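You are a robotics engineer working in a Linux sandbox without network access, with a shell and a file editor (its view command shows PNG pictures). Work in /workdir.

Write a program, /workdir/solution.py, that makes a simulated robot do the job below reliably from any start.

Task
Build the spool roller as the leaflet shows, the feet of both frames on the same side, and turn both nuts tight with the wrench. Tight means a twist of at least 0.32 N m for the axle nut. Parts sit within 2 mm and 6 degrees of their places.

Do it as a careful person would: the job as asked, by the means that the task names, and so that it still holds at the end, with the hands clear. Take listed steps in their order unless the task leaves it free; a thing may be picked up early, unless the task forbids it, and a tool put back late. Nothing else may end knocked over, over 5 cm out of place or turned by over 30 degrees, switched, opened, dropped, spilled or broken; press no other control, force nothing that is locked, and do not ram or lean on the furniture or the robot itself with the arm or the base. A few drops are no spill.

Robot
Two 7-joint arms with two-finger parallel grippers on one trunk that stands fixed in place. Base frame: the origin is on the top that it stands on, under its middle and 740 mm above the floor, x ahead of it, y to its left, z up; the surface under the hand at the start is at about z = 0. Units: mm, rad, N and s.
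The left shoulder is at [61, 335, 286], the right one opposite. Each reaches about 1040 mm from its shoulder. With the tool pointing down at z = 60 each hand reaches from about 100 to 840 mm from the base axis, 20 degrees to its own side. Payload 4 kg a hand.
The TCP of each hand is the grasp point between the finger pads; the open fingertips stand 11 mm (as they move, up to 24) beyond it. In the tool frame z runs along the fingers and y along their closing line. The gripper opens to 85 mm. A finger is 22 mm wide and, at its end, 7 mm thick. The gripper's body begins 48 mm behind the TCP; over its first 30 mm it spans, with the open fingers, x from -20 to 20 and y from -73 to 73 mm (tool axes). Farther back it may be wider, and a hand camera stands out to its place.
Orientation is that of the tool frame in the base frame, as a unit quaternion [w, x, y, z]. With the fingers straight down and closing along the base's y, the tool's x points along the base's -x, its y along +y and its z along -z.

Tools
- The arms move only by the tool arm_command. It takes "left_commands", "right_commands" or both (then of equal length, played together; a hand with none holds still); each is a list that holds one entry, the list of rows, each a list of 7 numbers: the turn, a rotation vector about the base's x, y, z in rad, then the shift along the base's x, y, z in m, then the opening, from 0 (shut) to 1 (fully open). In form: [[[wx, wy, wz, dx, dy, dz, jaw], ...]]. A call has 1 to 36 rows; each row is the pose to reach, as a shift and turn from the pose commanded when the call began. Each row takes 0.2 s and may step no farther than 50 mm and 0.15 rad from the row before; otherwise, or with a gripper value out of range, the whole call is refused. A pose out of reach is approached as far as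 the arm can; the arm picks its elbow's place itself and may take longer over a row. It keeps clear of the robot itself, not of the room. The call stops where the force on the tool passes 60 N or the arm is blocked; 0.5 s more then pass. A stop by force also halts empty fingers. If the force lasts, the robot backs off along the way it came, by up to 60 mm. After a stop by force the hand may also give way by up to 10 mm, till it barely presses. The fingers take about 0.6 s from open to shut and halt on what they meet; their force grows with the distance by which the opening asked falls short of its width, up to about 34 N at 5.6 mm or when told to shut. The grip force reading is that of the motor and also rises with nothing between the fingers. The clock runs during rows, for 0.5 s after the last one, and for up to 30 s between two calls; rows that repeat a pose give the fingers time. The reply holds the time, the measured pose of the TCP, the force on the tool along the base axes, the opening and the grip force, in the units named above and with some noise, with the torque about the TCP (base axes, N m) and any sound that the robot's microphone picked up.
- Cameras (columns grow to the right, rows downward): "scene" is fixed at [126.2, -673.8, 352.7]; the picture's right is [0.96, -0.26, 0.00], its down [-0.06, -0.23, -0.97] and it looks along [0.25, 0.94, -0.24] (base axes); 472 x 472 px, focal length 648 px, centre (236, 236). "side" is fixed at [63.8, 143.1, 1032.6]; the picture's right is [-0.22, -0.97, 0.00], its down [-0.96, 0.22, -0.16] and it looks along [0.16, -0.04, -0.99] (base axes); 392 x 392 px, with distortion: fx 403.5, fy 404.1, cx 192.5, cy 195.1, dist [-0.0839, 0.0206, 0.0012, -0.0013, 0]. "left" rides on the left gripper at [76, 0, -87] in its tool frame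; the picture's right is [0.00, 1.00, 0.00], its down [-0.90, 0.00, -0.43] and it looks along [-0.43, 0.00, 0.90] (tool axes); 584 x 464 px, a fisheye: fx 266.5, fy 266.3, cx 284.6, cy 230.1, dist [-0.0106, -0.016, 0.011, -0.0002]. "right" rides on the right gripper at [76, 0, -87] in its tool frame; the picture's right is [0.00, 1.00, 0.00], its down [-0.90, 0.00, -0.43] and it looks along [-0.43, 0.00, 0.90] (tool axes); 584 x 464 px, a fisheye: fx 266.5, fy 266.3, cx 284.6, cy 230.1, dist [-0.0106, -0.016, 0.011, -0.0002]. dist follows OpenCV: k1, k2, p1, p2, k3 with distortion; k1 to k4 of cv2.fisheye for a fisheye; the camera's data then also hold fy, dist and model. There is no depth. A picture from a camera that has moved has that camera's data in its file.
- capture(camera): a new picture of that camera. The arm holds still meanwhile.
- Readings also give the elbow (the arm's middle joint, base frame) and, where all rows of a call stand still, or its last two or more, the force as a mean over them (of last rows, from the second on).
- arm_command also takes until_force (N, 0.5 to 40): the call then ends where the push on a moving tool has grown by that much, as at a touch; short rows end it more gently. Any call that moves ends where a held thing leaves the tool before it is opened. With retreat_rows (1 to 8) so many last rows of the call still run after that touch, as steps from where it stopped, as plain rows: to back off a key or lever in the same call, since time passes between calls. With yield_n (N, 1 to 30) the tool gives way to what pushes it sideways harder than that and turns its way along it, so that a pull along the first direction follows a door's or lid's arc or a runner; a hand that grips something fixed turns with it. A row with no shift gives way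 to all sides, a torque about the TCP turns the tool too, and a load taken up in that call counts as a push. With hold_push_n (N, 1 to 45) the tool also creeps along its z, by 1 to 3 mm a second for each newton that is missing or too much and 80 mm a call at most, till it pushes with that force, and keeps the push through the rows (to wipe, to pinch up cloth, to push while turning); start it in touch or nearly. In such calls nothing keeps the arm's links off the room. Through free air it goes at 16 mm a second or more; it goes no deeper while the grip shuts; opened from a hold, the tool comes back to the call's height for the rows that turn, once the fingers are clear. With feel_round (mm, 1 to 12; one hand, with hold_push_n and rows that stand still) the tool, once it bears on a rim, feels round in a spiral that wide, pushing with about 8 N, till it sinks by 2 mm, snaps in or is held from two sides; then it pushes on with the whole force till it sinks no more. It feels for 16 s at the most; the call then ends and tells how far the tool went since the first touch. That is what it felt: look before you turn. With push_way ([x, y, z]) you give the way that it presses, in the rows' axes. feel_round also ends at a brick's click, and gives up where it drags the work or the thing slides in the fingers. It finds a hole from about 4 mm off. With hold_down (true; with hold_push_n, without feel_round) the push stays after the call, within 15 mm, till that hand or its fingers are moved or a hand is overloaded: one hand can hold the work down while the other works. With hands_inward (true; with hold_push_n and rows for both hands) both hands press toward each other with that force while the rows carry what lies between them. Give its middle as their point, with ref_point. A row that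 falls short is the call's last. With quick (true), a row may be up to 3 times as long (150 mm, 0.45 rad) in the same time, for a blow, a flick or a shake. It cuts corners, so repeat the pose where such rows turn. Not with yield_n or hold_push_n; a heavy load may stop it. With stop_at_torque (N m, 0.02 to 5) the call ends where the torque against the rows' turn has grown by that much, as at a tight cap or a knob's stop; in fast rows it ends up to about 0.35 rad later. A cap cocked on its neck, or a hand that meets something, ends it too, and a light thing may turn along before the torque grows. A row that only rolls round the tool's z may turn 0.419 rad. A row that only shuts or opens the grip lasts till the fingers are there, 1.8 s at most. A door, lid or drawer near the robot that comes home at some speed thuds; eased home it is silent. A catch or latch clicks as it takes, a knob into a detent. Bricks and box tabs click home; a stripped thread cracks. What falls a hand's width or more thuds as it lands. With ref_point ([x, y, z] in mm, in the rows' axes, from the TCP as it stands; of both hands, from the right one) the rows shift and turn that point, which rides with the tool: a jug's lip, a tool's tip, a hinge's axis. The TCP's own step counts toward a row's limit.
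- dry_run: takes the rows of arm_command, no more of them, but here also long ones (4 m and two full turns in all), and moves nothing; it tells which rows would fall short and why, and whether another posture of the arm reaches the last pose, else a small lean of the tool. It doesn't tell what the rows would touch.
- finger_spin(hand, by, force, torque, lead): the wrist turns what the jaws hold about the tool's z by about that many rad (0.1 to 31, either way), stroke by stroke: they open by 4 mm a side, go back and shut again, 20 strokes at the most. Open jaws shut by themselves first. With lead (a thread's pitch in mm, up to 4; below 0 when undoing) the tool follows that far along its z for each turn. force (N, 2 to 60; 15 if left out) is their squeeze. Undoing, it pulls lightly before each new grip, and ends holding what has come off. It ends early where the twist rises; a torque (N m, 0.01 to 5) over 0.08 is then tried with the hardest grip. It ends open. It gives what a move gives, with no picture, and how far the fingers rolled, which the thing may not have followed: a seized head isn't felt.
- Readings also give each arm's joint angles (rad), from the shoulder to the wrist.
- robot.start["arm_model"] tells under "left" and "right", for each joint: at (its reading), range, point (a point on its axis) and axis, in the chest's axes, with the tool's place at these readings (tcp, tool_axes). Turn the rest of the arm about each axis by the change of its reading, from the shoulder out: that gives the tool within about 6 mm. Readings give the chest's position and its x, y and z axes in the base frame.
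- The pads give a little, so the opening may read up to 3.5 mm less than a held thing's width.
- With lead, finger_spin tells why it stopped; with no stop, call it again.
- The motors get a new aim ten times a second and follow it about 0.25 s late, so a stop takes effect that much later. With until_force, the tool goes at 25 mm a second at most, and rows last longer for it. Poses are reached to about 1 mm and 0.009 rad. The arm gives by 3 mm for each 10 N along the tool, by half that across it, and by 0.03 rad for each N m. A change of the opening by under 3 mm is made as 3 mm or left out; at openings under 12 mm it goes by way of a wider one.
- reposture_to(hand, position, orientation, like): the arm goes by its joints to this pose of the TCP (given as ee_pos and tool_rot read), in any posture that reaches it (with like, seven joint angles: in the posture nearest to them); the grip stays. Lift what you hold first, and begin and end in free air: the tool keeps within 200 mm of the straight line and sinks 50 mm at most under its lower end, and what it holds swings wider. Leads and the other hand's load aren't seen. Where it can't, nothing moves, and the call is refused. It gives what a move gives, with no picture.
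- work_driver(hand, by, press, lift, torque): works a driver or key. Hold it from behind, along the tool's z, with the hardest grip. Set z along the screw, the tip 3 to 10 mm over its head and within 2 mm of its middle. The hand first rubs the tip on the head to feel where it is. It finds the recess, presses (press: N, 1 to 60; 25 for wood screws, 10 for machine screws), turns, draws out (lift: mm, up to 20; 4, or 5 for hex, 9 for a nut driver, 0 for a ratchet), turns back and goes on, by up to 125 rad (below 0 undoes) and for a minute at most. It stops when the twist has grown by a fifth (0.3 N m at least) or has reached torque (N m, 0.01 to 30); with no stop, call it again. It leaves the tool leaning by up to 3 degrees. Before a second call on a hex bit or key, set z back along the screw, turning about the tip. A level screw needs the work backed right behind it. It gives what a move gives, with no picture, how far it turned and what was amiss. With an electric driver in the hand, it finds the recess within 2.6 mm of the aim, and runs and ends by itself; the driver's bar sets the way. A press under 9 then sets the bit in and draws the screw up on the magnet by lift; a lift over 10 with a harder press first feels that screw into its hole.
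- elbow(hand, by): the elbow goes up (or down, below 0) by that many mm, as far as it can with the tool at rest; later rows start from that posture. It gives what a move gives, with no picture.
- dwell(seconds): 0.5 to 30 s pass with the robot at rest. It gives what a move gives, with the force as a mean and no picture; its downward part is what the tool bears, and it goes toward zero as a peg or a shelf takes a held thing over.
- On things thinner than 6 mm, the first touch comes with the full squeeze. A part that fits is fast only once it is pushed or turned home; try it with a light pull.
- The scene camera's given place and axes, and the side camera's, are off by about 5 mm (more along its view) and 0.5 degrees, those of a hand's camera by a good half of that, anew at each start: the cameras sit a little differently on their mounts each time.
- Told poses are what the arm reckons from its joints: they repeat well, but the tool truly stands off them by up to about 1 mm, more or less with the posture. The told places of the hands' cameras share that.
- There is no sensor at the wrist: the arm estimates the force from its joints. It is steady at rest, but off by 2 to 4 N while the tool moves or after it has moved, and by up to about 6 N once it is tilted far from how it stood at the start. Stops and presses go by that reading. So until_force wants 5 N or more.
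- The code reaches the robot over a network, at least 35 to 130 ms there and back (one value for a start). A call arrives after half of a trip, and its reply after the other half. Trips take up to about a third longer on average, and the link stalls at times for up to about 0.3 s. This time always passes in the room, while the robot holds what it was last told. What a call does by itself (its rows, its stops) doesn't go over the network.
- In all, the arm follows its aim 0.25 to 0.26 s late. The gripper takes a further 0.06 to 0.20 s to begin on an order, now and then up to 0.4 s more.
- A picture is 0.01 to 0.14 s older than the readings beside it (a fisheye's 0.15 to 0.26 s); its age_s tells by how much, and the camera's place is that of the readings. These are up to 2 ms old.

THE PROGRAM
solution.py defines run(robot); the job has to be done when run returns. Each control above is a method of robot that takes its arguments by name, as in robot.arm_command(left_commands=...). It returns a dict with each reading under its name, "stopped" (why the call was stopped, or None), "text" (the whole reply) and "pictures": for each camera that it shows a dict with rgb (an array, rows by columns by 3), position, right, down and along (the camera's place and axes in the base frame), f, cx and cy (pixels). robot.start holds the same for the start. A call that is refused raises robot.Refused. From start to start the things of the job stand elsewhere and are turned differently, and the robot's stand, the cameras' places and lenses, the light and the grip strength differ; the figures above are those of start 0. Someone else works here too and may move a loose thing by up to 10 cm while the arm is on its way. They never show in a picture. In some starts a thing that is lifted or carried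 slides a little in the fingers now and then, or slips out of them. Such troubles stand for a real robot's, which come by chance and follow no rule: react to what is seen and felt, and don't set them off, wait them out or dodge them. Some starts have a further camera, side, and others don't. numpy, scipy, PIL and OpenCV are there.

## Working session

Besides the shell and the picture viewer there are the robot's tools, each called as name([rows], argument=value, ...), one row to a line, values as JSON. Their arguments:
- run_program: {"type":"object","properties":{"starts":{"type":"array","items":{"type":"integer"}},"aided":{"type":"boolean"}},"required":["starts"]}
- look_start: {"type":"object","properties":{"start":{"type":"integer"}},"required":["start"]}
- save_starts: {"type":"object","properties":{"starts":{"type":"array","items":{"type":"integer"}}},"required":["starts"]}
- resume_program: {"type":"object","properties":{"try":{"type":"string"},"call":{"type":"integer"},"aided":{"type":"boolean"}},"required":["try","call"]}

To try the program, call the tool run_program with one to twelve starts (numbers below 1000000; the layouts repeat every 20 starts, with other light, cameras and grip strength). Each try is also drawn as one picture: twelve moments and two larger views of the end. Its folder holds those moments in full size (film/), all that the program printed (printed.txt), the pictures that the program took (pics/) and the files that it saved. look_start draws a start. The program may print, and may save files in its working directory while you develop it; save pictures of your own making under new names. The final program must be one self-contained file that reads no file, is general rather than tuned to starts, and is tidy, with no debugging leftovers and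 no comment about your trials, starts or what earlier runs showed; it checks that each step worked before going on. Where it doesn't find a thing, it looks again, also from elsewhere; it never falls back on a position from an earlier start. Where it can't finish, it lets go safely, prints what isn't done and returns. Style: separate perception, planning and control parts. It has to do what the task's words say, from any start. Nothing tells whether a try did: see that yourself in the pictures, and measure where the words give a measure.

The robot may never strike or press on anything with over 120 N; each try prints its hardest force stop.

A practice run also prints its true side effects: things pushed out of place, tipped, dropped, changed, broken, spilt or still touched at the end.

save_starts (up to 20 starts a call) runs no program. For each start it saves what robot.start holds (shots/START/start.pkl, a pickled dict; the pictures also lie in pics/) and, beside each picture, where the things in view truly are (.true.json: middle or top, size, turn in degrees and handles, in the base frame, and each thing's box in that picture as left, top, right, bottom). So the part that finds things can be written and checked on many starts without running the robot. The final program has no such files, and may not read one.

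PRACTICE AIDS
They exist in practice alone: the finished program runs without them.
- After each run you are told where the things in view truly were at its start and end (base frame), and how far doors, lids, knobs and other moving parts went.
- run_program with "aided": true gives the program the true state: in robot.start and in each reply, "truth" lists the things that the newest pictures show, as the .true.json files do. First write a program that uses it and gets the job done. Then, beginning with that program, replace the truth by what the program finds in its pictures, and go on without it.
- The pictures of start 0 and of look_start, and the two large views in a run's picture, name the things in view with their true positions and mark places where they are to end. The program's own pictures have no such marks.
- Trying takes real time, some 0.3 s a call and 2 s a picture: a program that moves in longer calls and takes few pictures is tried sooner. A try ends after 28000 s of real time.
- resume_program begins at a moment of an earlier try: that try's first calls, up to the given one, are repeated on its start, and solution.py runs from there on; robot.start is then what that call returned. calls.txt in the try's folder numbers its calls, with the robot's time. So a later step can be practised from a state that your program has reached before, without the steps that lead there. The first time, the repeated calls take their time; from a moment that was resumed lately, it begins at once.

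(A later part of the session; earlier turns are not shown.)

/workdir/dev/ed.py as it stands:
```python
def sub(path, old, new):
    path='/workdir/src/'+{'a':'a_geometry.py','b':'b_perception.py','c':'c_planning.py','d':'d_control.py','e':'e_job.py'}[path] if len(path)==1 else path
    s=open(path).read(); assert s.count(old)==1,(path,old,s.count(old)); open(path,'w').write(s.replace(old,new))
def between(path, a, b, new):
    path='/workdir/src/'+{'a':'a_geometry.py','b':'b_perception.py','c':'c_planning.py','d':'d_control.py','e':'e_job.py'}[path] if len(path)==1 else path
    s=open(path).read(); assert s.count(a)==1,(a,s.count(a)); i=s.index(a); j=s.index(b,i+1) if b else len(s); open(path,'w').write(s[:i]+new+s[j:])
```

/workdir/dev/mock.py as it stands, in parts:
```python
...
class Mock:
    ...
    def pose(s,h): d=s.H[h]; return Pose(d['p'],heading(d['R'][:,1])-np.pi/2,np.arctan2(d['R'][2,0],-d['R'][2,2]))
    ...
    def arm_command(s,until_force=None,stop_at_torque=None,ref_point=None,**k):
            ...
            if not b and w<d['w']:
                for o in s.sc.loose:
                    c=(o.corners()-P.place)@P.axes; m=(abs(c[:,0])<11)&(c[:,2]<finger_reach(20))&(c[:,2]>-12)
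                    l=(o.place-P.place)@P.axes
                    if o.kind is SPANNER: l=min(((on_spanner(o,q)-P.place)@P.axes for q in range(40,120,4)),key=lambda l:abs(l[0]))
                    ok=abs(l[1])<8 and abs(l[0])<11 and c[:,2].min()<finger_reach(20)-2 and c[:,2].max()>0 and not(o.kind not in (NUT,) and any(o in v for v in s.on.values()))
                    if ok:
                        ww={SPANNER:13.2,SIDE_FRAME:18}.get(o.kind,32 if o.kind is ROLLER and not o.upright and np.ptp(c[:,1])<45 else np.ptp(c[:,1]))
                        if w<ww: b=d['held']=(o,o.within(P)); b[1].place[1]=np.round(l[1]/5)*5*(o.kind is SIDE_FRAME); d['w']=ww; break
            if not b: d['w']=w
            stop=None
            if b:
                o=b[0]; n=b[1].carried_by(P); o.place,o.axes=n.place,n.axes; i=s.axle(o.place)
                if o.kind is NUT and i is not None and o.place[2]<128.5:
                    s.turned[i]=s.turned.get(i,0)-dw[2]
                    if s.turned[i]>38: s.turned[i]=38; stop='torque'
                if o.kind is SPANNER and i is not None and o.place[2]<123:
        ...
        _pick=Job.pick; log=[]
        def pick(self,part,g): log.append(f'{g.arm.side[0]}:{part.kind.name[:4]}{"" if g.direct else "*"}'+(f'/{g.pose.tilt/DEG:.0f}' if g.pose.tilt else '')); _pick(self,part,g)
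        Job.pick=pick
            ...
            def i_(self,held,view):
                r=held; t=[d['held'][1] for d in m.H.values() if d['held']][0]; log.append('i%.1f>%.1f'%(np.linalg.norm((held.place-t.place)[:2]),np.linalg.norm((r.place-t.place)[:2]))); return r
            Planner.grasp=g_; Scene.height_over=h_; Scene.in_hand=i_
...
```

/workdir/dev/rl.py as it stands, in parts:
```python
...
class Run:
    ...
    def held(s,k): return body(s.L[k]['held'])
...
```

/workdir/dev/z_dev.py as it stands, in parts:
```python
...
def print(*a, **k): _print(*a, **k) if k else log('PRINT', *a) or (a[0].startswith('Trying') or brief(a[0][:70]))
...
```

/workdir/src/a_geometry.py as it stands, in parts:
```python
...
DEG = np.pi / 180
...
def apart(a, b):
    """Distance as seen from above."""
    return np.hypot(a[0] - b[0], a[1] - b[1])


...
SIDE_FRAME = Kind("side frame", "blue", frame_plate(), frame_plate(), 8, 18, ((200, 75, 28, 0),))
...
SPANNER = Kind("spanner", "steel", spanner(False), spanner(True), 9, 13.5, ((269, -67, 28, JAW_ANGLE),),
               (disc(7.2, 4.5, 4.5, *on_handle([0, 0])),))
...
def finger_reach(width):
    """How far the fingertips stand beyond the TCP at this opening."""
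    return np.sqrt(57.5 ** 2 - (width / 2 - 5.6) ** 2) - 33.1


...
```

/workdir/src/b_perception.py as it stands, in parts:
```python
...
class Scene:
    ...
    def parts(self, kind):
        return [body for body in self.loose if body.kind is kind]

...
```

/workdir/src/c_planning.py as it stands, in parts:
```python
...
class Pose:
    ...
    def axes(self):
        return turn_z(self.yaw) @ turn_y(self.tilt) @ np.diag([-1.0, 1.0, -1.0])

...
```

```bash
cd /workdir; python3 - <<'E'
import sys; sys.path.insert(0,'dev')
from ed import *
sub('/workdir/dev/mock.py',"b[1].place[1]=np.round(l[1]/5)*5*(o.kind is SIDE_FRAME); d['w']=ww; break","b[1].place[1]=b[1].place[1]-l[1] if o.kind is SPANNER else np.round(l[1]/5)*5*(o.kind is SIDE_FRAME); d['w']=ww; break")
sub('/workdir/dev/mock.py',"r=held; t=[d['held'][1] for d in m.H.values() if d['held']][0]; log.append('i%.1f>%.1f'%(np.linalg.norm((held.place-t.place)[:2]),np.linalg.norm((r.place-t.place)[:2]))); return r","r=held; t=[d['held'][1] for d in m.H.values() if d['held']][0]; e=np.linalg.norm((held.place-t.place)[:2]); e>.8 and len(log)<150 and log.append('i%.1f'%e); return r")
sub('/workdir/dev/mock.py',"log.append(f'{g.arm.side[0]}:{part.kind.name[:4]}{\"\" if g.direct else \"*\"}'+(f'/{g.pose.tilt/DEG:.0f}' if g.pose.tilt else '')); _pick(self,part,g)","log.append(f'{g.arm.side[0]}:{part.kind.name[:4]}{\"\" if g.direct else \"*\"}'+(f'/{g.pose.tilt/DEG:.0f}' if g.pose.tilt else '')); os.environ.get('V') and print('   pick',part.kind.name,part.place.round(1),part.axes[:,2].round(2),'true',min(m.sc.parts(part.kind),key=lambda o:apart(o.place,part.place)).place.round(1),'held',g.held.place.round(1),g.held.axes[:,2].round(2),'tilt %.0f w %.1f reach %.1f cost %.1f'%(g.pose.tilt/DEG,g.width,finger_reach(g.width),g.cost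),g.stands,g.arm.side); _pick(self,part,g)")
E
cd dev; (V=1 timeout 400 python3 mock.py 0 2>&1 | cut -c1-300 | head -40) & (timeout 400 python3 mock.py 13 2>&1 | cut -c1-600 > /tmp/m13.txt); wait; cat /tmp/m13.txt
```

```text
== layout 0
   pick spacer [239.6 161.1  18.3] [0. 0. 1.] true [240. 161.  18.] held [ 0.   0.  22.4] [ 0.  0. -1.] tilt 0 w 13.0 reach 24.4 cost 0.0 True right
   pick spacer [208.8 186.1  18.3] [0. 0. 1.] true [209. 186.  18.] held [ 0.   0.  22.4] [ 0.  0. -1.] tilt 0 w 13.0 reach 24.4 cost 0.1 True right
   pick bearing [289.7 227.9  22.5] [0. 0. 1.] true [290.  228.   22.5] held [ 0.   0.  21.6] [ 0.  0. -1.] tilt 0 w 22.0 reach 24.1 cost 0.0 True right
   pick bearing [290.  278.1  22.5] [0. 0. 1.] true [290.  278.   22.5] held [ 0.   0.  21.6] [ 0.  0. -1.] tilt 0 w 22.0 reach 24.1 cost 0.0 True right
   pick roller [352.8  96.1  48.6] [0. 0. 1.] true [353.  96.  48.] held [ 0.  0. 37.] [ 0.  0. -1.] tilt 0 w 36.0 reach 23.0 cost 0.0 True right
   pick roller [346.2 262.1  48.6] [0. 0. 1.] true [346. 262.  48.] held [ 0.  0. 37.] [ 0.  0. -1.] tilt 0 w 36.0 reach 23.0 cost 0.3 True right
   pick bearing [289.9 327.9  22.5] [0. 0. 1.] true [290.  328.   22.5] held [-0.5  0.  21.6] [ 0.14  0.   -0.99] tilt 8 w 22.0 reach 24.1 cost 0.8 True right
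   pick bearing [290.  377.8  22.5] [0. 0. 1.] true [290.  378.   22.5] held [-1.  -0.  21.5] [ 0.28  0.   -0.96] tilt 16 w 22.0 reach 24.1 cost 1.8 True right
   pick spacer [190.8 289.    6.5] [-1.  0.  0.] true [191.  289.    6.5] held [11.7 -0.  21.4] [-0.85  0.    0.53] tilt -32 w 13.0 reach 24.4 cost 13.1 True right
   !! hits spacer Pose(place=array([192.15, 288.88,  30.98]), yaw=np.float64(-3.1420445889532505), tilt=np.float64(-0.5581518850429336)) t 340
Trying again: the fingers missed the spacer.
Trying again: the spacer could not be taken.
   pick spacer [198.5 288.9  20.5] [ 1.   -0.01  0.  ] true [191.  289.    6.5] held [-6.7 -0.  21.6] [ 0.99 -0.   -0.14] tilt -8 w 13.0 reach 24.4 cost 10.6 True right
Trying again: the fingers missed the spacer.
   pick spacer [187.  287.6  20.5] [-1.    0.02  0.  ] true [191.  289.    6.5] held [-0.7  0.  21.9] [ 0.96 -0.    0.28] tilt 16 w 13.0 reach 24.4 cost 12.5 False right
Trying again: the fingers missed the spacer.
   pick spacer [190.4 291.6  20.5] [-1. -0.  0.] true [191.  289.    6.5] held [-0.7  0.  21.9] [ 0. -1. -0.] tilt 16 w 8.0 reach 24.4 cost 13.7 False right
Trying again: the fingers missed the spacer.
   pick spacer [191.  289.    6.5] [-1.   -0.01  0.  ] true [191.  289.    6.5] held [-11.2   0.   21.1] [ 0.91 -0.    0.41] tilt 24 w 13.0 reach 24.4 cost 18.9 False right
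Trying again: the fingers missed the spacer.
   pick spacer [198.1 288.8  20.5] [-1.  0.  0.] true [191.  289.    6.5] held [-6.7  0.  21.6] [-0.99  0.    0.14] tilt -8 w 13.0 reach 24.4 cost 13.6 True right
Trying again: the fingers missed the spacer.
Not done: a spacer could not be mounted.
   r:spac h0.6 r:spac h-0.0 r:bear h91.5 r:bear h91.5 r:roll h0.2 r:roll h0.6 r:bear/8 h28.9 r:bear/16 h28.6 r:spac*/-32 r:spac*/-8 r:spac*/16 r:spac*/16 r:spac*/24 r:spac*/-8
   t 545 calls 320 pics 57 cpu 78 [[26, 34, 65, 96], [26, 34, 65, 96]] {}
== layout 13
The spool roller is built and both nuts are tight.
   r:spac h0.5 r:spac/-8 h0.7 r:bear h91.4 r:bear h91.3 r:roll h0.4 r:roll h0.7 r:bear h28.9 r:bear h28.8 r:spac h0.2 r:spac h0.2 r:side h1.1 l:nut l:nut l:span/8
   t 1093 calls 563 pics 102 cpu 75 [[26, 34, 65, 96, 104, 112, 120], [26, 34, 65, 96, 104, 112, 120]] {0: np.float64(0.65), 1: np.float64(0.62)}
```

```bash
cd /workdir; cat src/b_perception.py
```

```text
# ======================================================================================
# Perception
# ======================================================================================

COLOURS = {
    "teal": lambda r, g, b: g - r - 0.7 * np.maximum(b - g, 0),
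    "blue": lambda r, g, b: b - np.maximum(g, r),
    "orange": lambda r, g, b: r - 0.7 * g - 0.3 * b,
    "yellow": lambda r, g, b: np.minimum(r, g) - b - abs(r - g),
    "dim yellow": lambda r, g, b: 200 * (np.minimum(r, g) - b - 0.6 * abs(r - g)) / (r + g + b + 40) - 0.4 * b,
    "red": lambda r, g, b: r - g - 0.6 * np.maximum(g - b, 0),
    "wood": lambda r, g, b: 300 * (r - b) / (r + b + 30),
    "steel": lambda r, g, b: 300 * (b - r) / (r + b + 30),
    "not blue": lambda r, g, b: 0.75 * (r + g - b),
    "hue": lambda r, g, b: r - b,
    "light": lambda r, g, b: (r + g) / 2,
    "dark": lambda r, g, b: -(r + g + b) / 3,
    "dim red": lambda r, g, b: 2 * COLOURS["red"](r, g, b),
}
EITHER_WAY = {"hue"}        # features that may rise or fall at an edge
LEAST_LEVEL = {"yellow": 0.0, "dim yellow": -20.0, "red": 30.0}     # what a feature has to reach just inside an edge
SHADED = {SPACER: replace(SPACER, colour="dark"), BEARING: replace(BEARING, colour="dim red"),
          NUT: replace(NUT, colour="dark", seen=NUT.solid),
          SPANNER: replace(SPANNER, colour="hue", seen=spanner_head(False), holes=())}      # parts between the fingers
NUT_ON_FRAME = replace(NUT, colour="not blue", seen=[disc(7.1, 3.25, 3.25)])       # however it is turned
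LEDGES = (22.0, 99.5, 116.0)    # a small part that falls may come to rest on a frame or on a mounted roller
CLEAR_EDGE = 10.0       # fall of a colour feature per pixel that counts as a full edge
FIELD_OF_VIEW = 60 * DEG


class Mount:
    """How a camera sits on its hand: place and axes (as rows) in the tool frame."""

    def __init__(self, picture, tcp, tool):
        self.told_axes = np.array([picture[k] for k in ("right", "down", "along")]) @ tool
        self.axes = self.told_axes
        self.place = (np.array(picture["position"]) - tcp) @ tool


class View:
    """A picture of a hand's fisheye camera, with the pose and opening of that hand."""

    def __init__(self, picture, tcp, width, mount):
        told = np.array([picture[k] for k in ("right", "down", "along")])
        self.tool = Rotation.from_matrix(told.T @ mount.told_axes).as_matrix()
        self.tcp, self.mount = np.array(tcp, float), mount
        self.rgb = np.asarray(picture["rgb"])
        self.focal = np.array([picture["f"], picture["fy"]])
        self.centre = np.array([picture["cx"], picture["cy"]])
        self.bend = np.r_[np.array(picture["dist"], float)[::-1], 1.0]
        fingers = Kind("fingers", "", [], [box(*ranges) for ranges in finger_boxes(width)])
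        self.hand = [Body(fingers, self.tcp, self.tool)]
        self.features = {}

    @property
    def eye(self):
        return self.tcp + self.tool @ self.mount.place

    @property
    def axes(self):
        return self.mount.axes @ self.tool.T

    def project(self, points):
        local = (points - self.eye) @ self.axes.T
        aside = np.maximum(np.hypot(local[..., 0], local[..., 1]), 1e-9)
        angle = np.arctan2(aside, local[..., 2])
        scale = angle * np.polyval(self.bend, np.minimum(angle, 1.5) ** 2) / aside
        return self.centre + self.focal * local[..., :2] * scale[..., None]

    def rays(self, pixels):
        flat = (pixels - self.centre) / self.focal
        angle = bent = np.linalg.norm(flat, axis=-1, keepdims=True)
        for _ in range(4):
            angle = bent / np.polyval(self.bend, angle ** 2)
        return np.concatenate([unit(flat) * np.sin(angle), np.cos(angle)], axis=-1) @ self.axes

    def on_level(self, pixels, z):
        rays = self.rays(pixels)
        return self.eye + rays * (z - self.eye[2]) / np.minimum(rays[..., 2:], -0.05)

    def shows(self, points, others=()):
        """Which points are in the picture and not hidden by the hand or by the other bodies."""
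        pixels, rays = self.project(points), unit(points - self.eye)
        size = np.array(self.rgb.shape[1::-1])
        free = (rays @ self.axes[2] > np.cos(FIELD_OF_VIEW)) & np.all((pixels > 4) & (pixels < size - 5), axis=1)
        distance = np.linalg.norm(points - self.eye, axis=1)
        for body in [*self.hand, *others]:
            corners = body.corners()
            middle = corners.mean(axis=0)
            near = free & (np.linalg.norm(np.cross(rays, middle - self.eye), axis=1)
                           < np.linalg.norm(corners - middle, axis=1).max())
            if near.any():
                free[near] = body.entry(self.eye, rays[near]) > distance[near] - 1.5
        return free

    def feature(self, colour):
        if colour not in self.features:
            smooth = cv2.GaussianBlur(self.rgb.astype(np.float32), (0, 0), 0.7)
            self.features[colour] = COLOURS[colour](*np.moveaxis(smooth, 2, 0))
        return self.features[colour]

    def sample(self, colour, pixels):
        return ndimage.map_coordinates(self.feature(colour), [pixels[..., 1], pixels[..., 0]], order=1, mode="nearest")


@dataclass
class Edges:
    """Silhouette points of a body, each with the edge that was found for it in a view."""
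    view: View
    points: np.ndarray
    normals: np.ndarray
    found: np.ndarray
    strength: np.ndarray
    weight: np.ndarray
    shown: float

    def misses(self, body):
        return np.sum((self.view.project(body.to_world(self.points)) - self.found) * self.normals, axis=1)


def find_edges(body, view, others, reach):
    """Looks across the body's visible silhouette for the fall of its colour, up to reach pixels off."""
    eye = body.to_local(view.eye)
    pixel = np.linalg.norm(eye) / view.focal[0]
    step = pixel * (8 if body.kind is BOARD else 2)
    contours = [(*prism.contour(eye, step), False) for prism in body.kind.seen]
    for rim in body.kind.holes:
        if unit(eye)[2] > 0.7:
            points, tangents, outward, side = rim.contour(eye, step)
            contours.append((points, tangents, -outward, side, True))
    points, tangents, outward, side = (np.concatenate([c[k] for c in contours]) for k in range(4))
    outside, inside = (body.to_world(points + off * pixel * outward) for off in (1.5, -1.5))
    keep = np.concatenate([np.full(len(c[0]), c[4]) for c in contours])
    keep |= np.isinf(body.entry(view.eye, unit(outside - view.eye), body.kind.seen))
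    if body.kind.covers:
        for probe in (outside, body.to_world(points)):
            keep &= body.entry(view.eye, unit(probe - view.eye), body.kind.covers) > np.linalg.norm(probe - view.eye, axis=1)
    whole = max(keep.sum(), 1)
    keep &= view.shows(np.vstack([outside, inside]), others).reshape(2, -1).all(axis=0)
    points = points[keep]
    pixels = view.project(body.to_world(points))
    along = unit(view.project(body.to_world(points + 0.1 * tangents[keep])) - pixels)
    normals = np.c_[along[:, 1], -along[:, 0]]
    normals *= np.sign(np.sum(normals * (view.project(outside[keep]) - pixels), axis=1))[:, None]

    colour = "dim yellow" if body.kind is SPACER and not body.upright else body.kind.colour     # its ends are in shade
    steps = np.arange(-reach - 1, reach + 1.1, 0.5)
    profile = view.sample(colour, pixels[:, None] + steps[:, None] * normals[:, None])
    fall, steps = profile[:, :-2] - profile[:, 2:], steps[1:-1]
    fall = abs(fall) if colour in EITHER_WAY else fall
    best = 1 + np.argmax((fall * np.exp(-0.5 * (steps / reach) ** 2))[:, 1:-1], axis=1)
    before, peak, after = (fall[np.arange(len(fall)), best + k] for k in (-1, 0, 1))
    shift = steps[best] + np.clip(0.25 * (after - before) / np.maximum(2 * peak - before - after, 1e-3), -0.5, 0.5)
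    level = profile[np.arange(len(fall)), best - 1]
    strength = np.clip(peak / CLEAR_EDGE, 0, 1) * (level > LEAST_LEVEL.get(colour, -np.inf))
    blurred = (side[keep] > 0.5 * pixel) & (side[keep] < 4 * pixel)     # two edges that run into one
    return Edges(view, points, normals, pixels + shift[:, None] * normals, strength,
                 strength ** 2 * np.where(blurred, 0.15, 1), len(points) / whole)


def moved(body, change):
    return replace(body, place=body.place + change[:3], axes=turn(change[3:6]) @ body.axes)


def settle(misses_at, start, weights, reach):
    """Robust least squares for unknowns that are scaled to a plausible size of one about zero."""
    x = start.copy()
    for _ in range(3):
        misses = misses_at(x)
        slopes = np.array([(misses_at(x + step) - misses) / 1e-3 for step in np.eye(len(x)) * 1e-3]).T
        trust = weights / (1 + (3 * misses / reach) ** 2)
        x -= np.linalg.solve(slopes.T @ (trust[:, None] * slopes) + np.eye(len(x)), slopes.T @ (trust * misses) + x)
    return x


def fit(body, views, slack, others=(), reaches=(6, 3, 2), riders=()):
    """Moves a body till its silhouettes lie on the edges in the views, and scores the match from 0 to 1.

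    slack tells how far it may plausibly shift along and turn about x, y and z. Riders move with it."""
    def group(trial):
        carrier = moved(body, trial * slack)
        return [carrier] + [rider.carried_by(carrier) for rider in riders]

    def misses_at(trial):
        there = group(trial)
        return np.concatenate([e.misses(there[k]) for k, e in edges])

    x, slack = np.zeros(6), np.array(slack, float)
    for reach in reaches:
        members = group(x)
        edges = [(k, find_edges(member, view, [*others, *members[:k], *members[k + 1:]], reach))
                 for k, member in enumerate(members) for view in views]
        edges = [(k, e) for k, e in edges if len(e.points) >= 8]
        if not edges:
            return replace(body, score=0.0)
        x = settle(misses_at, x, np.concatenate([e.weight for _, e in edges]), reach)
    strength = np.concatenate([e.strength for _, e in edges])
    return replace(group(x)[0], score=np.mean(strength * np.exp(-0.5 * misses_at(x) ** 2)),
                   shown=max(e.shown for _, e in edges))


def calibrate(mount, views, bodies, others):
    """Corrects a camera's mount so that views from all round agree on where these level bodies lie."""
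    place, axes = mount.place, mount.axes

    def apply(x):
        mount.place, mount.axes = place + 2 * x[:3], axes @ turn(0.3 * DEG * x[3:6])
        return [moved(body, [5 * dx, 5 * dy, 0, 0, 0, 0.02 * spin])
                for body, (dx, dy, spin, _) in zip(bodies, x[6:].reshape(-1, 4))]

    x = np.zeros(6 + 4 * len(bodies))
    for reach in (9, 5, 3, 2, 2):
        edges = [(k, find_edges(body, view, others, reach)) for k, body in enumerate(apply(x)) for view in views]

        def misses_at(trial):
            there = apply(trial)
            return np.concatenate([e.misses(there[k]) + 0.3 * trial[9 + 4 * k] for k, e in edges])
        x = settle(misses_at, x, np.concatenate([e.weight for _, e in edges]), reach)
    return apply(x)


def patches(view, colour, board):
    """The pixels of each patch in which a colour stands out from its surroundings."""
    feature = view.feature(colour)
    if colour in ("yellow", "red", "steel"):
        around = cv2.medianBlur(np.clip(feature + 128, 0, 255).astype(np.uint8), 61) - 128.0
        if colour == "yellow":      # against the table, the board's wood is yellowish too
            around = np.maximum(around, ndimage.maximum_filter(around, 61) - 10)
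        mask = feature - around > (np.maximum(-0.35 * around, 10) if colour == "steel" else 24)
    else:
        mask = feature / (view.rgb.max(axis=2) + 30.0) > {"orange": 0.42, "blue": 0.13, "teal": 0.08}[colour]
    if colour == "steel":
        mask[rows, columns] = beyond_board(board, view.on_level(np.c_[columns, rows], BOARD_TOP)) < -2
    bridge = np.ones((9, 9) if colour == "teal" else (3, 3))       # an axle may cross its frame
    labels = cv2.connectedComponents(cv2.morphologyEx(mask.astype(np.uint8), cv2.MORPH_CLOSE, bridge))[1]
    groups = ndimage.value_indices(labels, ignore_value=0).values()
    return [np.c_[columns, rows].astype(float) for rows, columns in groups if len(rows) >= 10]


def lying_guesses(kind, middle, yaw=0.0):
    return [Body(kind, middle, turn_z(yaw + k * 45 * DEG) @ turn_y(90 * DEG)) for k in range(4)]


def bears(floor, place, board, others):
    """Whether there is something to rest on at this height and place."""
    if floor in LEDGES:
        return any(abs(tops_around(others, place, 3) - floor) < 1.6)
    return board is None or (beyond_board(board, place) < 5 if floor else -5 < beyond_board(board, place) < 220)


def guesses(kind, view, pixels, board, others):
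    """The poses in which a part of this kind, resting on the board, the table or a ledge, could make this patch."""
    size = np.ptp(kind.corners, axis=0)
    face = np.mean([(prism.low + prism.high) / 2 for prism in kind.seen])
    floors = (BOARD_TOP, 0.0, *(LEDGES if size.max() < 30 else ())) if board else (BOARD_TOP,)
    for floor, lying in itertools.product(floors, (False, True) if kind in (SPACER, ROLLER) else (False,)):
        z = floor + (kind.width if lying else kind.height) / 2
        points = view.on_level(pixels, z + face)
        middle = at_height(points.mean(axis=0), z)
        if not bears(floor, middle, board, others):
            continue
        long = np.linalg.eigh(np.cov(points[:, :2].T))[1][:, 1]
        along, yaw = (points - middle)[:, :2] @ long, heading(long)
        if not (0.7 if size[0] > 100 else 0.25) < np.ptp(along) / np.hypot(size[0], kind.height) < 1.6:
            continue
        if lying:
            yield from lying_guesses(kind, middle, yaw)
        elif kind is SPANNER:
            for inset, end, side in itertools.product((-8, 1, 10, 19), (1, -1), (1, -1)):      # turned over, it is mirrored
                axes = turn_z(heading(end * long)) @ np.diag([1, side, 1])
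                yield Body(kind, middle + axes @ [max(end * along) - inset, JAW_PLACE[1], 0], axes @ turn_z(JAW_ANGLE))
        elif kind in (AXLE_FRAME, SIDE_FRAME):
            yield from (Body(kind, middle + turn_z(a) @ [0, 8, 0], turn_z(a)) for a in (yaw, yaw + np.pi))
        else:
            yield from (Body(kind, middle, turn_z(a * DEG)) for a in ((0, 20, 40) if kind is NUT else (0,)))


def slack_of(body, shift=4.0, lift=0.0):
    """How a part may differ from a guess: a lying roller may also rest aslant on an edge."""
    if body.kind is ROLLER and not body.upright:
        return shift, shift, 5 * lift, 0.1 * lift, 0.1 * lift, 0.2
    spins = not body.upright or body.kind not in (SPACER, BEARING, ROLLER)
    return shift, shift, lift, 0, 0, 0.2 * spins


def best_of(bodies):
    return max(bodies, key=lambda body: body.score, default=None)


def spacer_attitude(spacer, views, board, others):
    """Refits a spacer as standing or as lying, by whether its dark bore shows from above."""
    view = max(views, key=lambda v: v.shows(spacer.place[None], others)[0] * unit(v.eye - spacer.place)[2])
    floor = spacer.place[2] - (SPACER.height if spacer.upright else SPACER.width) / 2
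    standing = Body(SPACER, at_height(spacer.place, floor + SPACER.height / 2), np.eye(3))
    face = fit(standing, [view], slack_of(standing, 2), others, (4, 2))
    rim, bore = (view.sample("light", view.project(face.place + circle(r, 12) + 4 * UP)) for r in (5.4, 2))
    on_peg = any(apart(board.to_world([x, y, 0]), face.place) < 4 for x, y, *_ in SPACER.holders)
    if on_peg or np.median(rim) - bore.mean() > 20:
        return fit(face, views, slack_of(face, 2), others, (3, 2))
    lying = lying_guesses(SPACER, at_height(face.place, floor + SPACER.width / 2), heading(spacer.axes[:, 2]))
    return max((fit(body, views, slack_of(body, 2), others, (4, 3, 2)) for body in lying),
               key=lambda body: body.score + 0.1 * abs(body.axes[:, 2] @ spacer.axes[:, 2]))


def nut_on_frame(nut, view, others):
    """A nut as seen from above on the side frame, or None: its corners show as a sixfold swell of its outline."""
    seen = fit(replace(nut, kind=NUT_ON_FRAME), [view], (1.5, 1.5, 0, 0, 0, 0), others)
    ring, radii, top = circle(1, 72), np.arange(5.6, 8.9, 0.2), seen.place + NUT.height / 2 * UP
    profiles = view.sample(NUT_ON_FRAME.colour, view.project(top + radii[:, None, None] * ring))
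    falls = np.maximum(-np.diff(profiles, axis=0), 0) ** 2
    outline = radii[:-1] @ falls / np.maximum(falls.sum(axis=0), 1e-6)
    trust = np.minimum(np.sqrt(falls.sum(axis=0)) / 5, 1) * view.shows(top + 8.5 * ring, others)
    waves = np.array([np.ones(len(ring))] + [wave(k * heading(ring.T)) for k in (1, 2, 6) for wave in (np.cos, np.sin)])
    swell = np.linalg.lstsq((waves * trust).T, outline * trust, rcond=None)[0][-2:]
    if seen.score < 0.4 or np.linalg.norm(swell) < 0.15:
        return None
    return Body(NUT, seen.place, turn_z(heading(swell) / 6))


def overlap(body, other):
    """Whether a body's middle lies in another one, or so close to it that both cannot be there."""
    local = other.to_local(body.place)
    return any(np.max(p.normals @ local - p.offsets) < 2.5 for p in other.kind.solid if p is not PLANK)


def search(kind, views, board, others, least=0.55):
    """All parts of a kind that the views show apart from the other bodies, the best match first."""
    found = []
    for view in views:
        for pixels in patches(view, kind.colour, board):
            ray = view.rays(pixels.mean(axis=0, keepdims=True))
            if any(np.isfinite(body.entry(view.eye, ray)[0]) for body in [*found, *view.hand, *others]
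                   if body.kind in (kind, view.hand[0].kind)):
                continue
            trials = (fit(body, [view], slack_of(body), others, (6, 3)) for body in guesses(kind, view, pixels, board, others))
            trials = [t for t in trials if t.score > 0.4 and not any(overlap(t, body) for body in others)]
            trials = sorted(trials, key=lambda t: -t.score)[:6]
            best = best_of(fit(t, views, slack_of(t, 2, 0.3), others, (3, 2)) for t in trials)
            if best and kind.colour == "steel" and (best.shown < 0.6 or np.linalg.norm(view.eye - best.place) > 375):
                continue        # grey things are easily mistaken from afar
            if best and best.score > least:
                found.append(spacer_attitude(best, views, board, others) if kind is SPACER else best)
    found.sort(key=lambda body: -body.score)
    return [body for k, body in enumerate(found)
            if all(apart(body.place, better.place) > 0.8 * max(kind.width, 13) for better in found[:k])]


def beside_board(part, board):
    """A part on the table, moved out of the board if it was seen to reach into that."""
    local = board.to_local(part.place)
    across = np.argmax(abs(local[:2]) - PLANK.outline.max(axis=0))
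    lacking = max(-beyond_board(board, part.corners()).min(), 0)
    return replace(part, place=part.place + min(lacking, 1.5) * np.sign(local[across]) * board.axes[:, across])


def board_under(frame, views, others):
    """The board, whose nest in the middle holds the axle frame."""
    guess = Body(BOARD, at_height(frame.place, BOARD_TOP / 2), turn_z(frame.yaw))
    return fit(guess, views, (5, 5, 0, 0, 0, 0.02), others)


@dataclass
class Slope:
    """A board that leans, as the leaflet does: its foot line and how it rises behind that."""
    foot: np.ndarray
    back: np.ndarray
    rise: float
    half_width: float

    def heights(self, points, top=290.0):
        depth = (points - self.foot) @ self.back
        inside = (abs((points - self.foot) @ np.cross(UP, self.back)) < self.half_width) & (depth < 1.3 * top / self.rise)
        return np.where(inside, np.clip(depth * self.rise, 0, top), 0)


def raised_points(views, board):
    """Marks that stand above the table beside the board, triangulated from pairs of views."""
    sift, points = cv2.SIFT_create(1500), [np.zeros((0, 3))]
    marks = [(view, *sift.detectAndCompute(cv2.cvtColor(view.rgb, cv2.COLOR_RGB2GRAY), None)) for view in views]
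    for (a, keys_a, looks_a), (b, keys_b, looks_b) in itertools.combinations(marks, 2):
        pairs = [m for m, n in cv2.BFMatcher().knnMatch(looks_a, looks_b, k=2) if m.distance < 0.8 * n.distance]
        if np.linalg.norm(a.eye - b.eye) < 50 or not pairs:
            continue
        from_a = a.rays(np.array([keys_a[m.queryIdx].pt for m in pairs]))
        from_b = b.rays(np.array([keys_b[m.trainIdx].pt for m in pairs]))
        across = np.cross(from_a, from_b)
        spread = np.maximum(np.linalg.norm(across, axis=1), 1e-6)
        distance = np.sum(np.cross(b.eye - a.eye, from_b) * across, axis=1) / spread ** 2
        good = (spread > 0.12) & (distance > 100) & (distance < 700) & (abs(across @ (b.eye - a.eye)) < 2 * spread)
        points.append(a.eye + from_a[good] * distance[good, None])
    points = np.vstack(points)
    return points[(points[:, 2] > 10) & (points[:, 2] < 300) & (beyond_board(board, points) > 15)]


def find_leaflet(views, board):
    """The leaflet's face, as the steep plane that holds most of the raised marks."""
    points, best = raised_points(views, board), np.zeros((0, 3))
    chance = np.random.default_rng(0)
    for _ in range(600 if len(points) > 10 else 0):
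        a, b, c = points[chance.choice(len(points), 3, replace=False)]
        normal = unit(np.cross(b - a, c - a))
        on = abs((points - a) @ normal) < 3
        if 0.2 < abs(normal[2]) < 0.85 and on.sum() > len(best):
            best = points[on]
    if len(best) < 25:
        return None
    middle = np.median(best, axis=0)
    best = best[np.linalg.norm(best - middle, axis=1) < 350]
    middle = best.mean(axis=0)
    normal = np.linalg.eigh(np.cov(best.T))[1][:, 0]
    normal *= np.sign(normal[2])
    back, rise = -unit(at_height(normal, 0)), np.hypot(*normal[:2]) / normal[2]
    side = np.cross(UP, back)
    left, right = np.percentile((best - middle) @ side, [1, 99])
    foot = at_height(middle, 0) - back * middle[2] / rise + side * (left + right) / 2
    return Slope(foot, back, rise, max(right - left, 420) / 2 + 45)


class Scene:
    """What is known of the table: board, axle frame, leaflet, the loose parts and those mounted."""

    def __init__(self):
        self.board = self.frame = self.leaflet = None
        self.loose = []
        self.mounted = []       # in the frame's own axes
        self.emptied = []       # holders whose part has been taken

    def bodies(self, without=None):
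        fixed = [self.board, self.frame] + [part.carried_by(self.frame) for part in self.mounted] if self.frame else []
        return [body for body in fixed + self.loose if body is not without]

    def parts(self, kind):
        return [body for body in self.loose if body.kind is kind]

    def due(self, kind):
        """How many parts of a kind are still to be used."""
        total = sum(len(places) for step, _, places in STEPS if step is kind) or 1
        return total - sum(part.kind is kind for part in self.mounted)

    def seat(self, kind, z, x):
        """A part as it would sit on the frame, in the frame's own axes."""
        return Body(kind, np.array([x, 0, z - BOARD_TOP - AXLE_FRAME.height / 2]), np.eye(3))

    def holder(self, kind, holder):
        x, y, z, yaw = holder
        return Body(kind, at_height(self.board.to_world([x, y, 0]), z), turn_z(self.board.yaw + yaw))

    def move_frame(self, frame):
        """Takes the frame to be there; the board and what lies on it go with it."""
        def along(body):
            return body.within(self.frame).carried_by(frame)
        for part in self.loose:
            if beyond_board(self.board, part.place) < 0:
                part.place, part.axes = along(part).place, along(part).axes
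        self.board, self.frame = along(self.board), frame

    def find_frame(self, views):
        """Finds the axle frame and the board under it anywhere in the views; tells whether that worked."""
        frames = [fit(guess, views, (2, 2, 0, 0, 0, 0.02), (), (3, 2), self.mounted)
                  for guess in search(AXLE_FRAME, views, None, [], 0.4)]
        frame = best_of(frames)
        board = board_under(frame, views, []) if frame and frame.score > 0.5 else None
        if board is None or board.score < 0.3:
            return False
        if self.frame:
            self.move_frame(frame)
        self.frame, self.board = frame, board
        return True

    def refit_frame(self, view, others=()):
        """Corrects the frame's place by a close view of it and of what it carries; tells whether it is still there."""
        board = fit(self.board, [view], (2, 2, 0, 0, 0, 0.01), [*self.bodies(without=self.board), *others])
        axes = board.axes if board.score > 0.5 else self.board.axes     # the board's long edges show the turn best
        riders = [part for part in self.mounted if part.kind is not NUT]
        frame = fit(replace(self.frame, axes=axes), [view], (2, 2, 0, 0, 0, 0.008), [*self.loose, *others], riders=riders)
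        if frame.score > 0.45:
            self.frame, self.board = frame, Body(BOARD, at_height(frame.place, self.board.place[2]), axes)
        return frame.score > 0.45

    def find_parts(self, kind, views):
        """Looks for missing parts of a kind, on their holders and elsewhere."""
        for holder in kind.holders:
            guess = self.holder(kind, holder)
            if holder not in self.emptied and all(apart(guess.place, part.place) > 8 for part in self.parts(kind)):
                part = fit(guess, views, slack_of(guess, 2), self.bodies(), (3, 2))
                self.loose += [part] if part.score > 0.45 and apart(part.place, guess.place) < 4 else []
        missing = self.due(kind) - len(self.parts(kind))
        if missing > 0:
            self.loose += self.search(kind, views, self.bodies())[:missing]

    def search(self, kind, views, others):
        found = search(kind, views, self.board, others)
        return [part for part in found if self.leaflet is None or self.leaflet.heights(part.place) < 25]

    def look_again(self, part, view):
        """Refits a loose part to a fresh view, or finds where it has gone; None if the view does not show it."""
        others = self.bodies(without=part)
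        seen = fit(part, [view], slack_of(part, 3), others)
        if part.kind is SPACER and (min(part.score, seen.score) < 0.35 or apart(seen.place, part.place) > 2.5):
            seen = spacer_attitude(seen, [view], self.board, others)
        if seen.score < (0.35 if part.kind in (SPACER, SPANNER) else 0.45):
            seen = min(self.search(part.kind, [view], others), key=lambda body: apart(body.place, part.place), default=None)
        if seen and seen.place[2] < BOARD_TOP:
            seen = beside_board(seen, self.board)
        self.loose = [body for body in self.loose if body is not part] + ([seen] if seen else [])
        return seen

    def follow_rollers(self, view):
        """Standing rollers are tall enough to be in the hand's way: notes one that is no longer where it was."""
        known = self.parts(ROLLER)
        for new in self.search(ROLLER, [view], self.bodies()) if known else ():
            scores = [fit(old, [view], slack_of(old, 2), self.bodies(without=old)).score for old in known]
            gone = [old for old, score in zip(known, scores) if score < 0.4 and apart(old.place, new.place) < 130]
            if gone and new.score > 0.7:
                gone[0].place, gone[0].axes = new.place, new.axes

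    def in_hand(self, held, view):
        """Where in the tool frame a held part is seen to be. Of a small one only a slide along the fingers shows well."""
        hand, long = view.hand[0], held.kind in (SIDE_FRAME, SPANNER)
        part = replace(held, kind=SHADED.get(held.kind, held.kind)).carried_by(hand)
        slack = (2, 2, 2, 0, 0, 0.02 * (held.kind is SIDE_FRAME)) if long else (0.3, 0.3, 2, 0, 0, 0)
        seen = best_of(fit(replace(part, place=part.place + by * hand.axes[:, 2]), [view], slack, self.bodies(), (4, 2))
                       for by in (0, -4, 4, -8, 8, 12)).within(hand)
        slide = seen.place[2] - held.place[2] - 0.5
        if seen.score < 0.42 or not (long or abs(slide) > 1.5):
            return held
        return replace(seen, kind=held.kind) if long else replace(held, place=held.place + slide * UP)

    def follow_top(self, view, others, top=None):
        """The side frame on the axles, which shows how the work sways and turns under the spanner."""
        top = top or next(part for part in self.mounted if part.kind is SIDE_FRAME).carried_by(self.frame)
        return fit(top, [view], (3, 3, 0, 0, 0, 0.03), others, (12, 6, 3, 2))

    def height_over(self, seat, view):
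        """How far above its seat a part sits on the axle; None if the view shows none there."""
        part, others = seat.carried_by(self.frame), self.bodies()
        rises = np.arange(0, AXLE_TIP + part.kind.height / 2 - part.place[2], 5)
        best = best_of(fit(replace(part, place=part.place + rise * UP), [view], (0.15, 0.15, 3, 0, 0, 0), others, (3, 2))
                       for rise in rises)
        return best.place[2] - part.place[2] if best.score > 0.45 else None

    def take(self, part):
        self.loose.remove(part)
        self.emptied += [h for h in part.kind.holders if apart(self.holder(part.kind, h).place, part.place) < 5]
```

```bash
cd /workdir; ls runs | tail -15; grep -n "grasp\|##" runs/012_start160/log.txt | cut -c1-220 | sed -n 20,70p; sed -n 1,140p src/a_geometry.py
```

```text
011_start149
011_start150
011_start151
012_start152
012_start153
012_start154
012_start155
012_start156
012_start157
012_start158
012_start159
012_start160
012_start161
012_start162
012_start163
236: 265.0 ## f-1.0
241: 268.7 ## |rroll
242: 268.7 grasp Pose(place=array([346.84, 261.85,  84.81]), yaw=np.float64(4.1887902047863905), tilt=np.float64(0.0)) [ 0.    0.   37.05] 0.2627853866131331
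261: 292.7 ## h-1.3
268: 301.0 ## f-0.9
273: 305.5 ## |rbear/8
274: 305.5 grasp Pose(place=array([289.73, 325.23,  43.97]), yaw=np.float64(4.4505895925855405), tilt=np.float64(0.13962634015954636)) [-0.49  0.   21.61] 0.8616756543078716
299: 330.5 ## h28.4
310: 345.4 ## f-0.9
315: 349.5 ## |rbear/16
316: 349.5 grasp Pose(place=array([287.74, 373.09,  43.44]), yaw=np.float64(4.1887902047863905), tilt=np.float64(0.2792526803190927)) [-0.96 -0.   21.51] 1.6977856719204878
341: 377.0 ## h27.6
352: 391.7 ## f-1.0
357: 396.4 ## [found no way to take the spacer]
365: 402.3 ## |rspac*
366: 402.3 grasp Pose(place=array([181.11, 319.55,  25.89]), yaw=np.float64(3.0648917764965775), tilt=np.float64(0.0)) [ 9.   -0.   19.39] 15.148153223647897
380: 428.5 ## |rspac*
381: 428.5 grasp Pose(place=array([373.46,  20.89,  39.89]), yaw=np.float64(2.4598477004389183), tilt=np.float64(0.0)) [-7.    0.   19.39] 5.064141774492098
396: 460.4 ## |rspac
397: 460.4 grasp Pose(place=array([354.91, 203.81,  40.39]), yaw=np.float64(4.1887902047863905), tilt=np.float64(0.0)) [ 0.    0.   22.39] 0.02252530611197905
412: 479.1 ## PROBEa1.3
420: 485.1 ## h6.6
427: 492.4 ## f-1.5
436: 507.1 ## [found no way to take the spacer]
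443: 514.8 ## [found no way to take the spacer]
450: 519.8 ## [found no way to take the spacer]
457: 525.1 ## [found no way to take the spacer]
468: 536.3 ## |rspac*
469: 536.3 grasp Pose(place=array([182.08, 288.94,  25.89]), yaw=np.float64(3.1513860985591005), tilt=np.float64(0.0)) [ 9.    0.   19.39] 12.580091482185955
483: 562.6 ## |rspac*
484: 562.6 grasp Pose(place=array([373.78,  20.69,  39.89]), yaw=np.float64(2.533952425245468), tilt=np.float64(0.0)) [-7.    0.   19.39] 5.036950956955105
499: 595.1 ## |rspac
500: 595.1 grasp Pose(place=array([354.58, 204.28,  40.39]), yaw=np.float64(3.9269908169872414), tilt=np.float64(0.0)) [ 0.    0.   22.39] 0.02420425416093144
519: 617.2 ## h-
525: 622.3 ## h0.6
530: 626.6 ## |rside
531: 626.6 grasp Pose(place=array([375.14, -90.43,  49.8 ]), yaw=np.float64(-1.5708518898405996), tilt=np.float64(0.0)) [-0.   5.  21.8] 0.0616630585732274
550: 647.6 ## h0.3
555: 651.9 ## |rnut
556: 651.9 grasp Pose(place=array([305.27, -40.32,  46.89]), yaw=np.float64(4.161745098158047), tilt=np.float64(0.0)) [ 0.    0.   21.64] 0.4349589913365948
582: 693.6 ## n5.8
589: 757.8 ## spin33
597: 774.1 ## n2.8
604: 845.0 ## spin18S
614: 858.5 ## n-0.1
619: 863.5 ## |rnut
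620: 863.5 grasp Pose(place=array([304.84, -95.36,  46.89]), yaw=np.float64(4.1768041730551), tilt=np.float64(0.0)) [ 0.    0.   21.64] 0.558766052391437
630: 878.9 ## HAND1.5
647: 903.9 ## n6.0
654: 969.5 ## spin34
662: 985.9 ## n2.9
"""Builds the spool roller from its kit and tightens both nuts with the spanner.

Lengths are in mm, angles in rad, forces in N; poses are in the robot's base frame.
The parts of this file: geometry and the kit, perception, planning, control, the job.
"""
import itertools
from dataclasses import dataclass, field, replace
from functools import cached_property, lru_cache

import cv2
import numpy as np
from scipy import ndimage
from scipy.spatial.transform import Rotation

# ======================================================================================
# Geometry and the kit
# ======================================================================================

UP = np.array([0.0, 0.0, 1.0])
DEG = np.pi / 180


class Trouble(Exception):
    """A step did not work."""


class NoRoom(Trouble):
    """No pose is both in reach and clear for what is to be done at a place."""

    def __init__(self, what, place):
        super().__init__(f"found no way to {what}")
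        self.place = place


def turn(vector):
    return Rotation.from_rotvec(np.asarray(vector, float)).as_matrix()


def turn_vector(matrix):
    return Rotation.from_matrix(matrix).as_rotvec()


def turn_z(angle):
    return turn(UP * angle)


def turn_y(angle):
    return turn([0, angle, 0])


def unit(vectors):
    return vectors / np.maximum(np.linalg.norm(vectors, axis=-1, keepdims=True), 1e-9)


def heading(vector):
    return np.arctan2(vector[1], vector[0])


def way(angle):
    return np.array([np.cos(angle), np.sin(angle), 0.0])


def wrap(angle, period=2 * np.pi):
    return (angle + period / 2) % period - period / 2


def at_height(point, z):
    return np.array([point[0], point[1], z])


def apart(a, b):
    """Distance as seen from above."""
    return np.hypot(a[0] - b[0], a[1] - b[1])


class Prism:
    """A convex outline (counter-clockwise, in its body's xy plane) drawn out along z."""

    def __init__(self, outline, low, high):
        self.outline, self.low, self.high = np.array(outline, float), low, high
        count = len(self.outline)
        edges = np.roll(self.outline, -1, axis=0) - self.outline
        sides = unit(np.c_[edges[:, 1], -edges[:, 0], np.zeros(count)])
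        self.normals = np.vstack([sides, UP, -UP])
        self.offsets = np.r_[np.sum(sides[:, :2] * self.outline, axis=1), high, -low]
        self.corners = np.vstack([np.c_[self.outline, np.full(count, z)] for z in (low, high)])

    def entry(self, eye, rays):
        """How far along each ray from the eye the prism begins; infinite where it is missed."""
        slope = rays @ self.normals.T
        along = (self.offsets - self.normals @ eye) / np.where(abs(slope) < 1e-9, 1e-9, slope)
        enter = np.where(slope < 0, along, -np.inf).max(axis=1)
        leave = np.where(slope >= 0, along, np.inf).min(axis=1)
        return np.where((enter <= leave + 1e-6) & (leave > 0), enter, np.inf)

    def contour(self, eye, step):
        """Points of the silhouette seen from the eye: their tangents, their outward directions,
        and how wide the side face looks that lies between each of them and the nearer end face."""
        count = len(self.outline)
        facing = self.normals @ eye > self.offsets
        sides, here = facing[:count], np.arange(count)
        ahead = (here + 1) % count
        pairs = np.vstack([np.c_[here, ahead][sides != facing[count + 1]],
                           np.c_[here, ahead][sides != facing[count]] + count,
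                           np.c_[here, here + count][sides != np.roll(sides, 1)]])
        starts, spans = self.corners[pairs[:, 0]], np.diff(self.corners[pairs], axis=1)[:, 0]
        shares = np.ceil(np.linalg.norm(spans, axis=1) / step).astype(int)
        edge = np.repeat(np.arange(len(pairs)), shares)
        part = (np.arange(len(edge)) - np.repeat(np.cumsum(shares) - shares, shares) + 0.5) / shares[edge]
        points, tangents = starts[edge] + part[:, None] * spans[edge], unit(spans[edge])
        outward = unit(np.cross(tangents, points - eye))
        outward *= np.sign(np.sum(outward * (points - self.corners.mean(axis=0)), axis=1))[:, None]
        farther = facing[count] & (points[:, 2] == self.low) | facing[count + 1] & (points[:, 2] == self.high)
        return points, tangents, outward, farther * (self.high - self.low) * abs(outward[:, 2])


def circle(radius, count):
    angles = np.arange(count) * 2 * np.pi / count
    return radius * np.c_[np.cos(angles), np.sin(angles), np.zeros(count)]


def disc(radius, low, high, x=0.0, y=0.0, corners=24):
    return Prism(circle(radius, corners)[:, :2] + [x, y], low, high)


def box(x, y, z):
    return Prism([(x[0], y[0]), (x[1], y[0]), (x[1], y[1]), (x[0], y[1])], *z)


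def frame_plate():
    """Either frame: x runs through its two holes, and its feet point along -y."""
    foot = np.array([(48.0, -32), (72, -32), (64, -14), (36, -14)])
    return [box((36, 64), (-14, 14), (-4, 4)), box((-64, -36), (-14, 14), (-4, 4)),
            box((-36, 36), (-14, 4), (-4, 4)), Prism(foot, -4, 4), Prism(foot[::-1] * [-1, 1], -4, 4)]


def on_handle(points):
    """Points given from the spanner's ring along its handle, in the axes of its jaw."""
    return (np.asarray(points, float) - JAW_PLACE) @ turn_z(JAW_ANGLE)[:2, :2]
```

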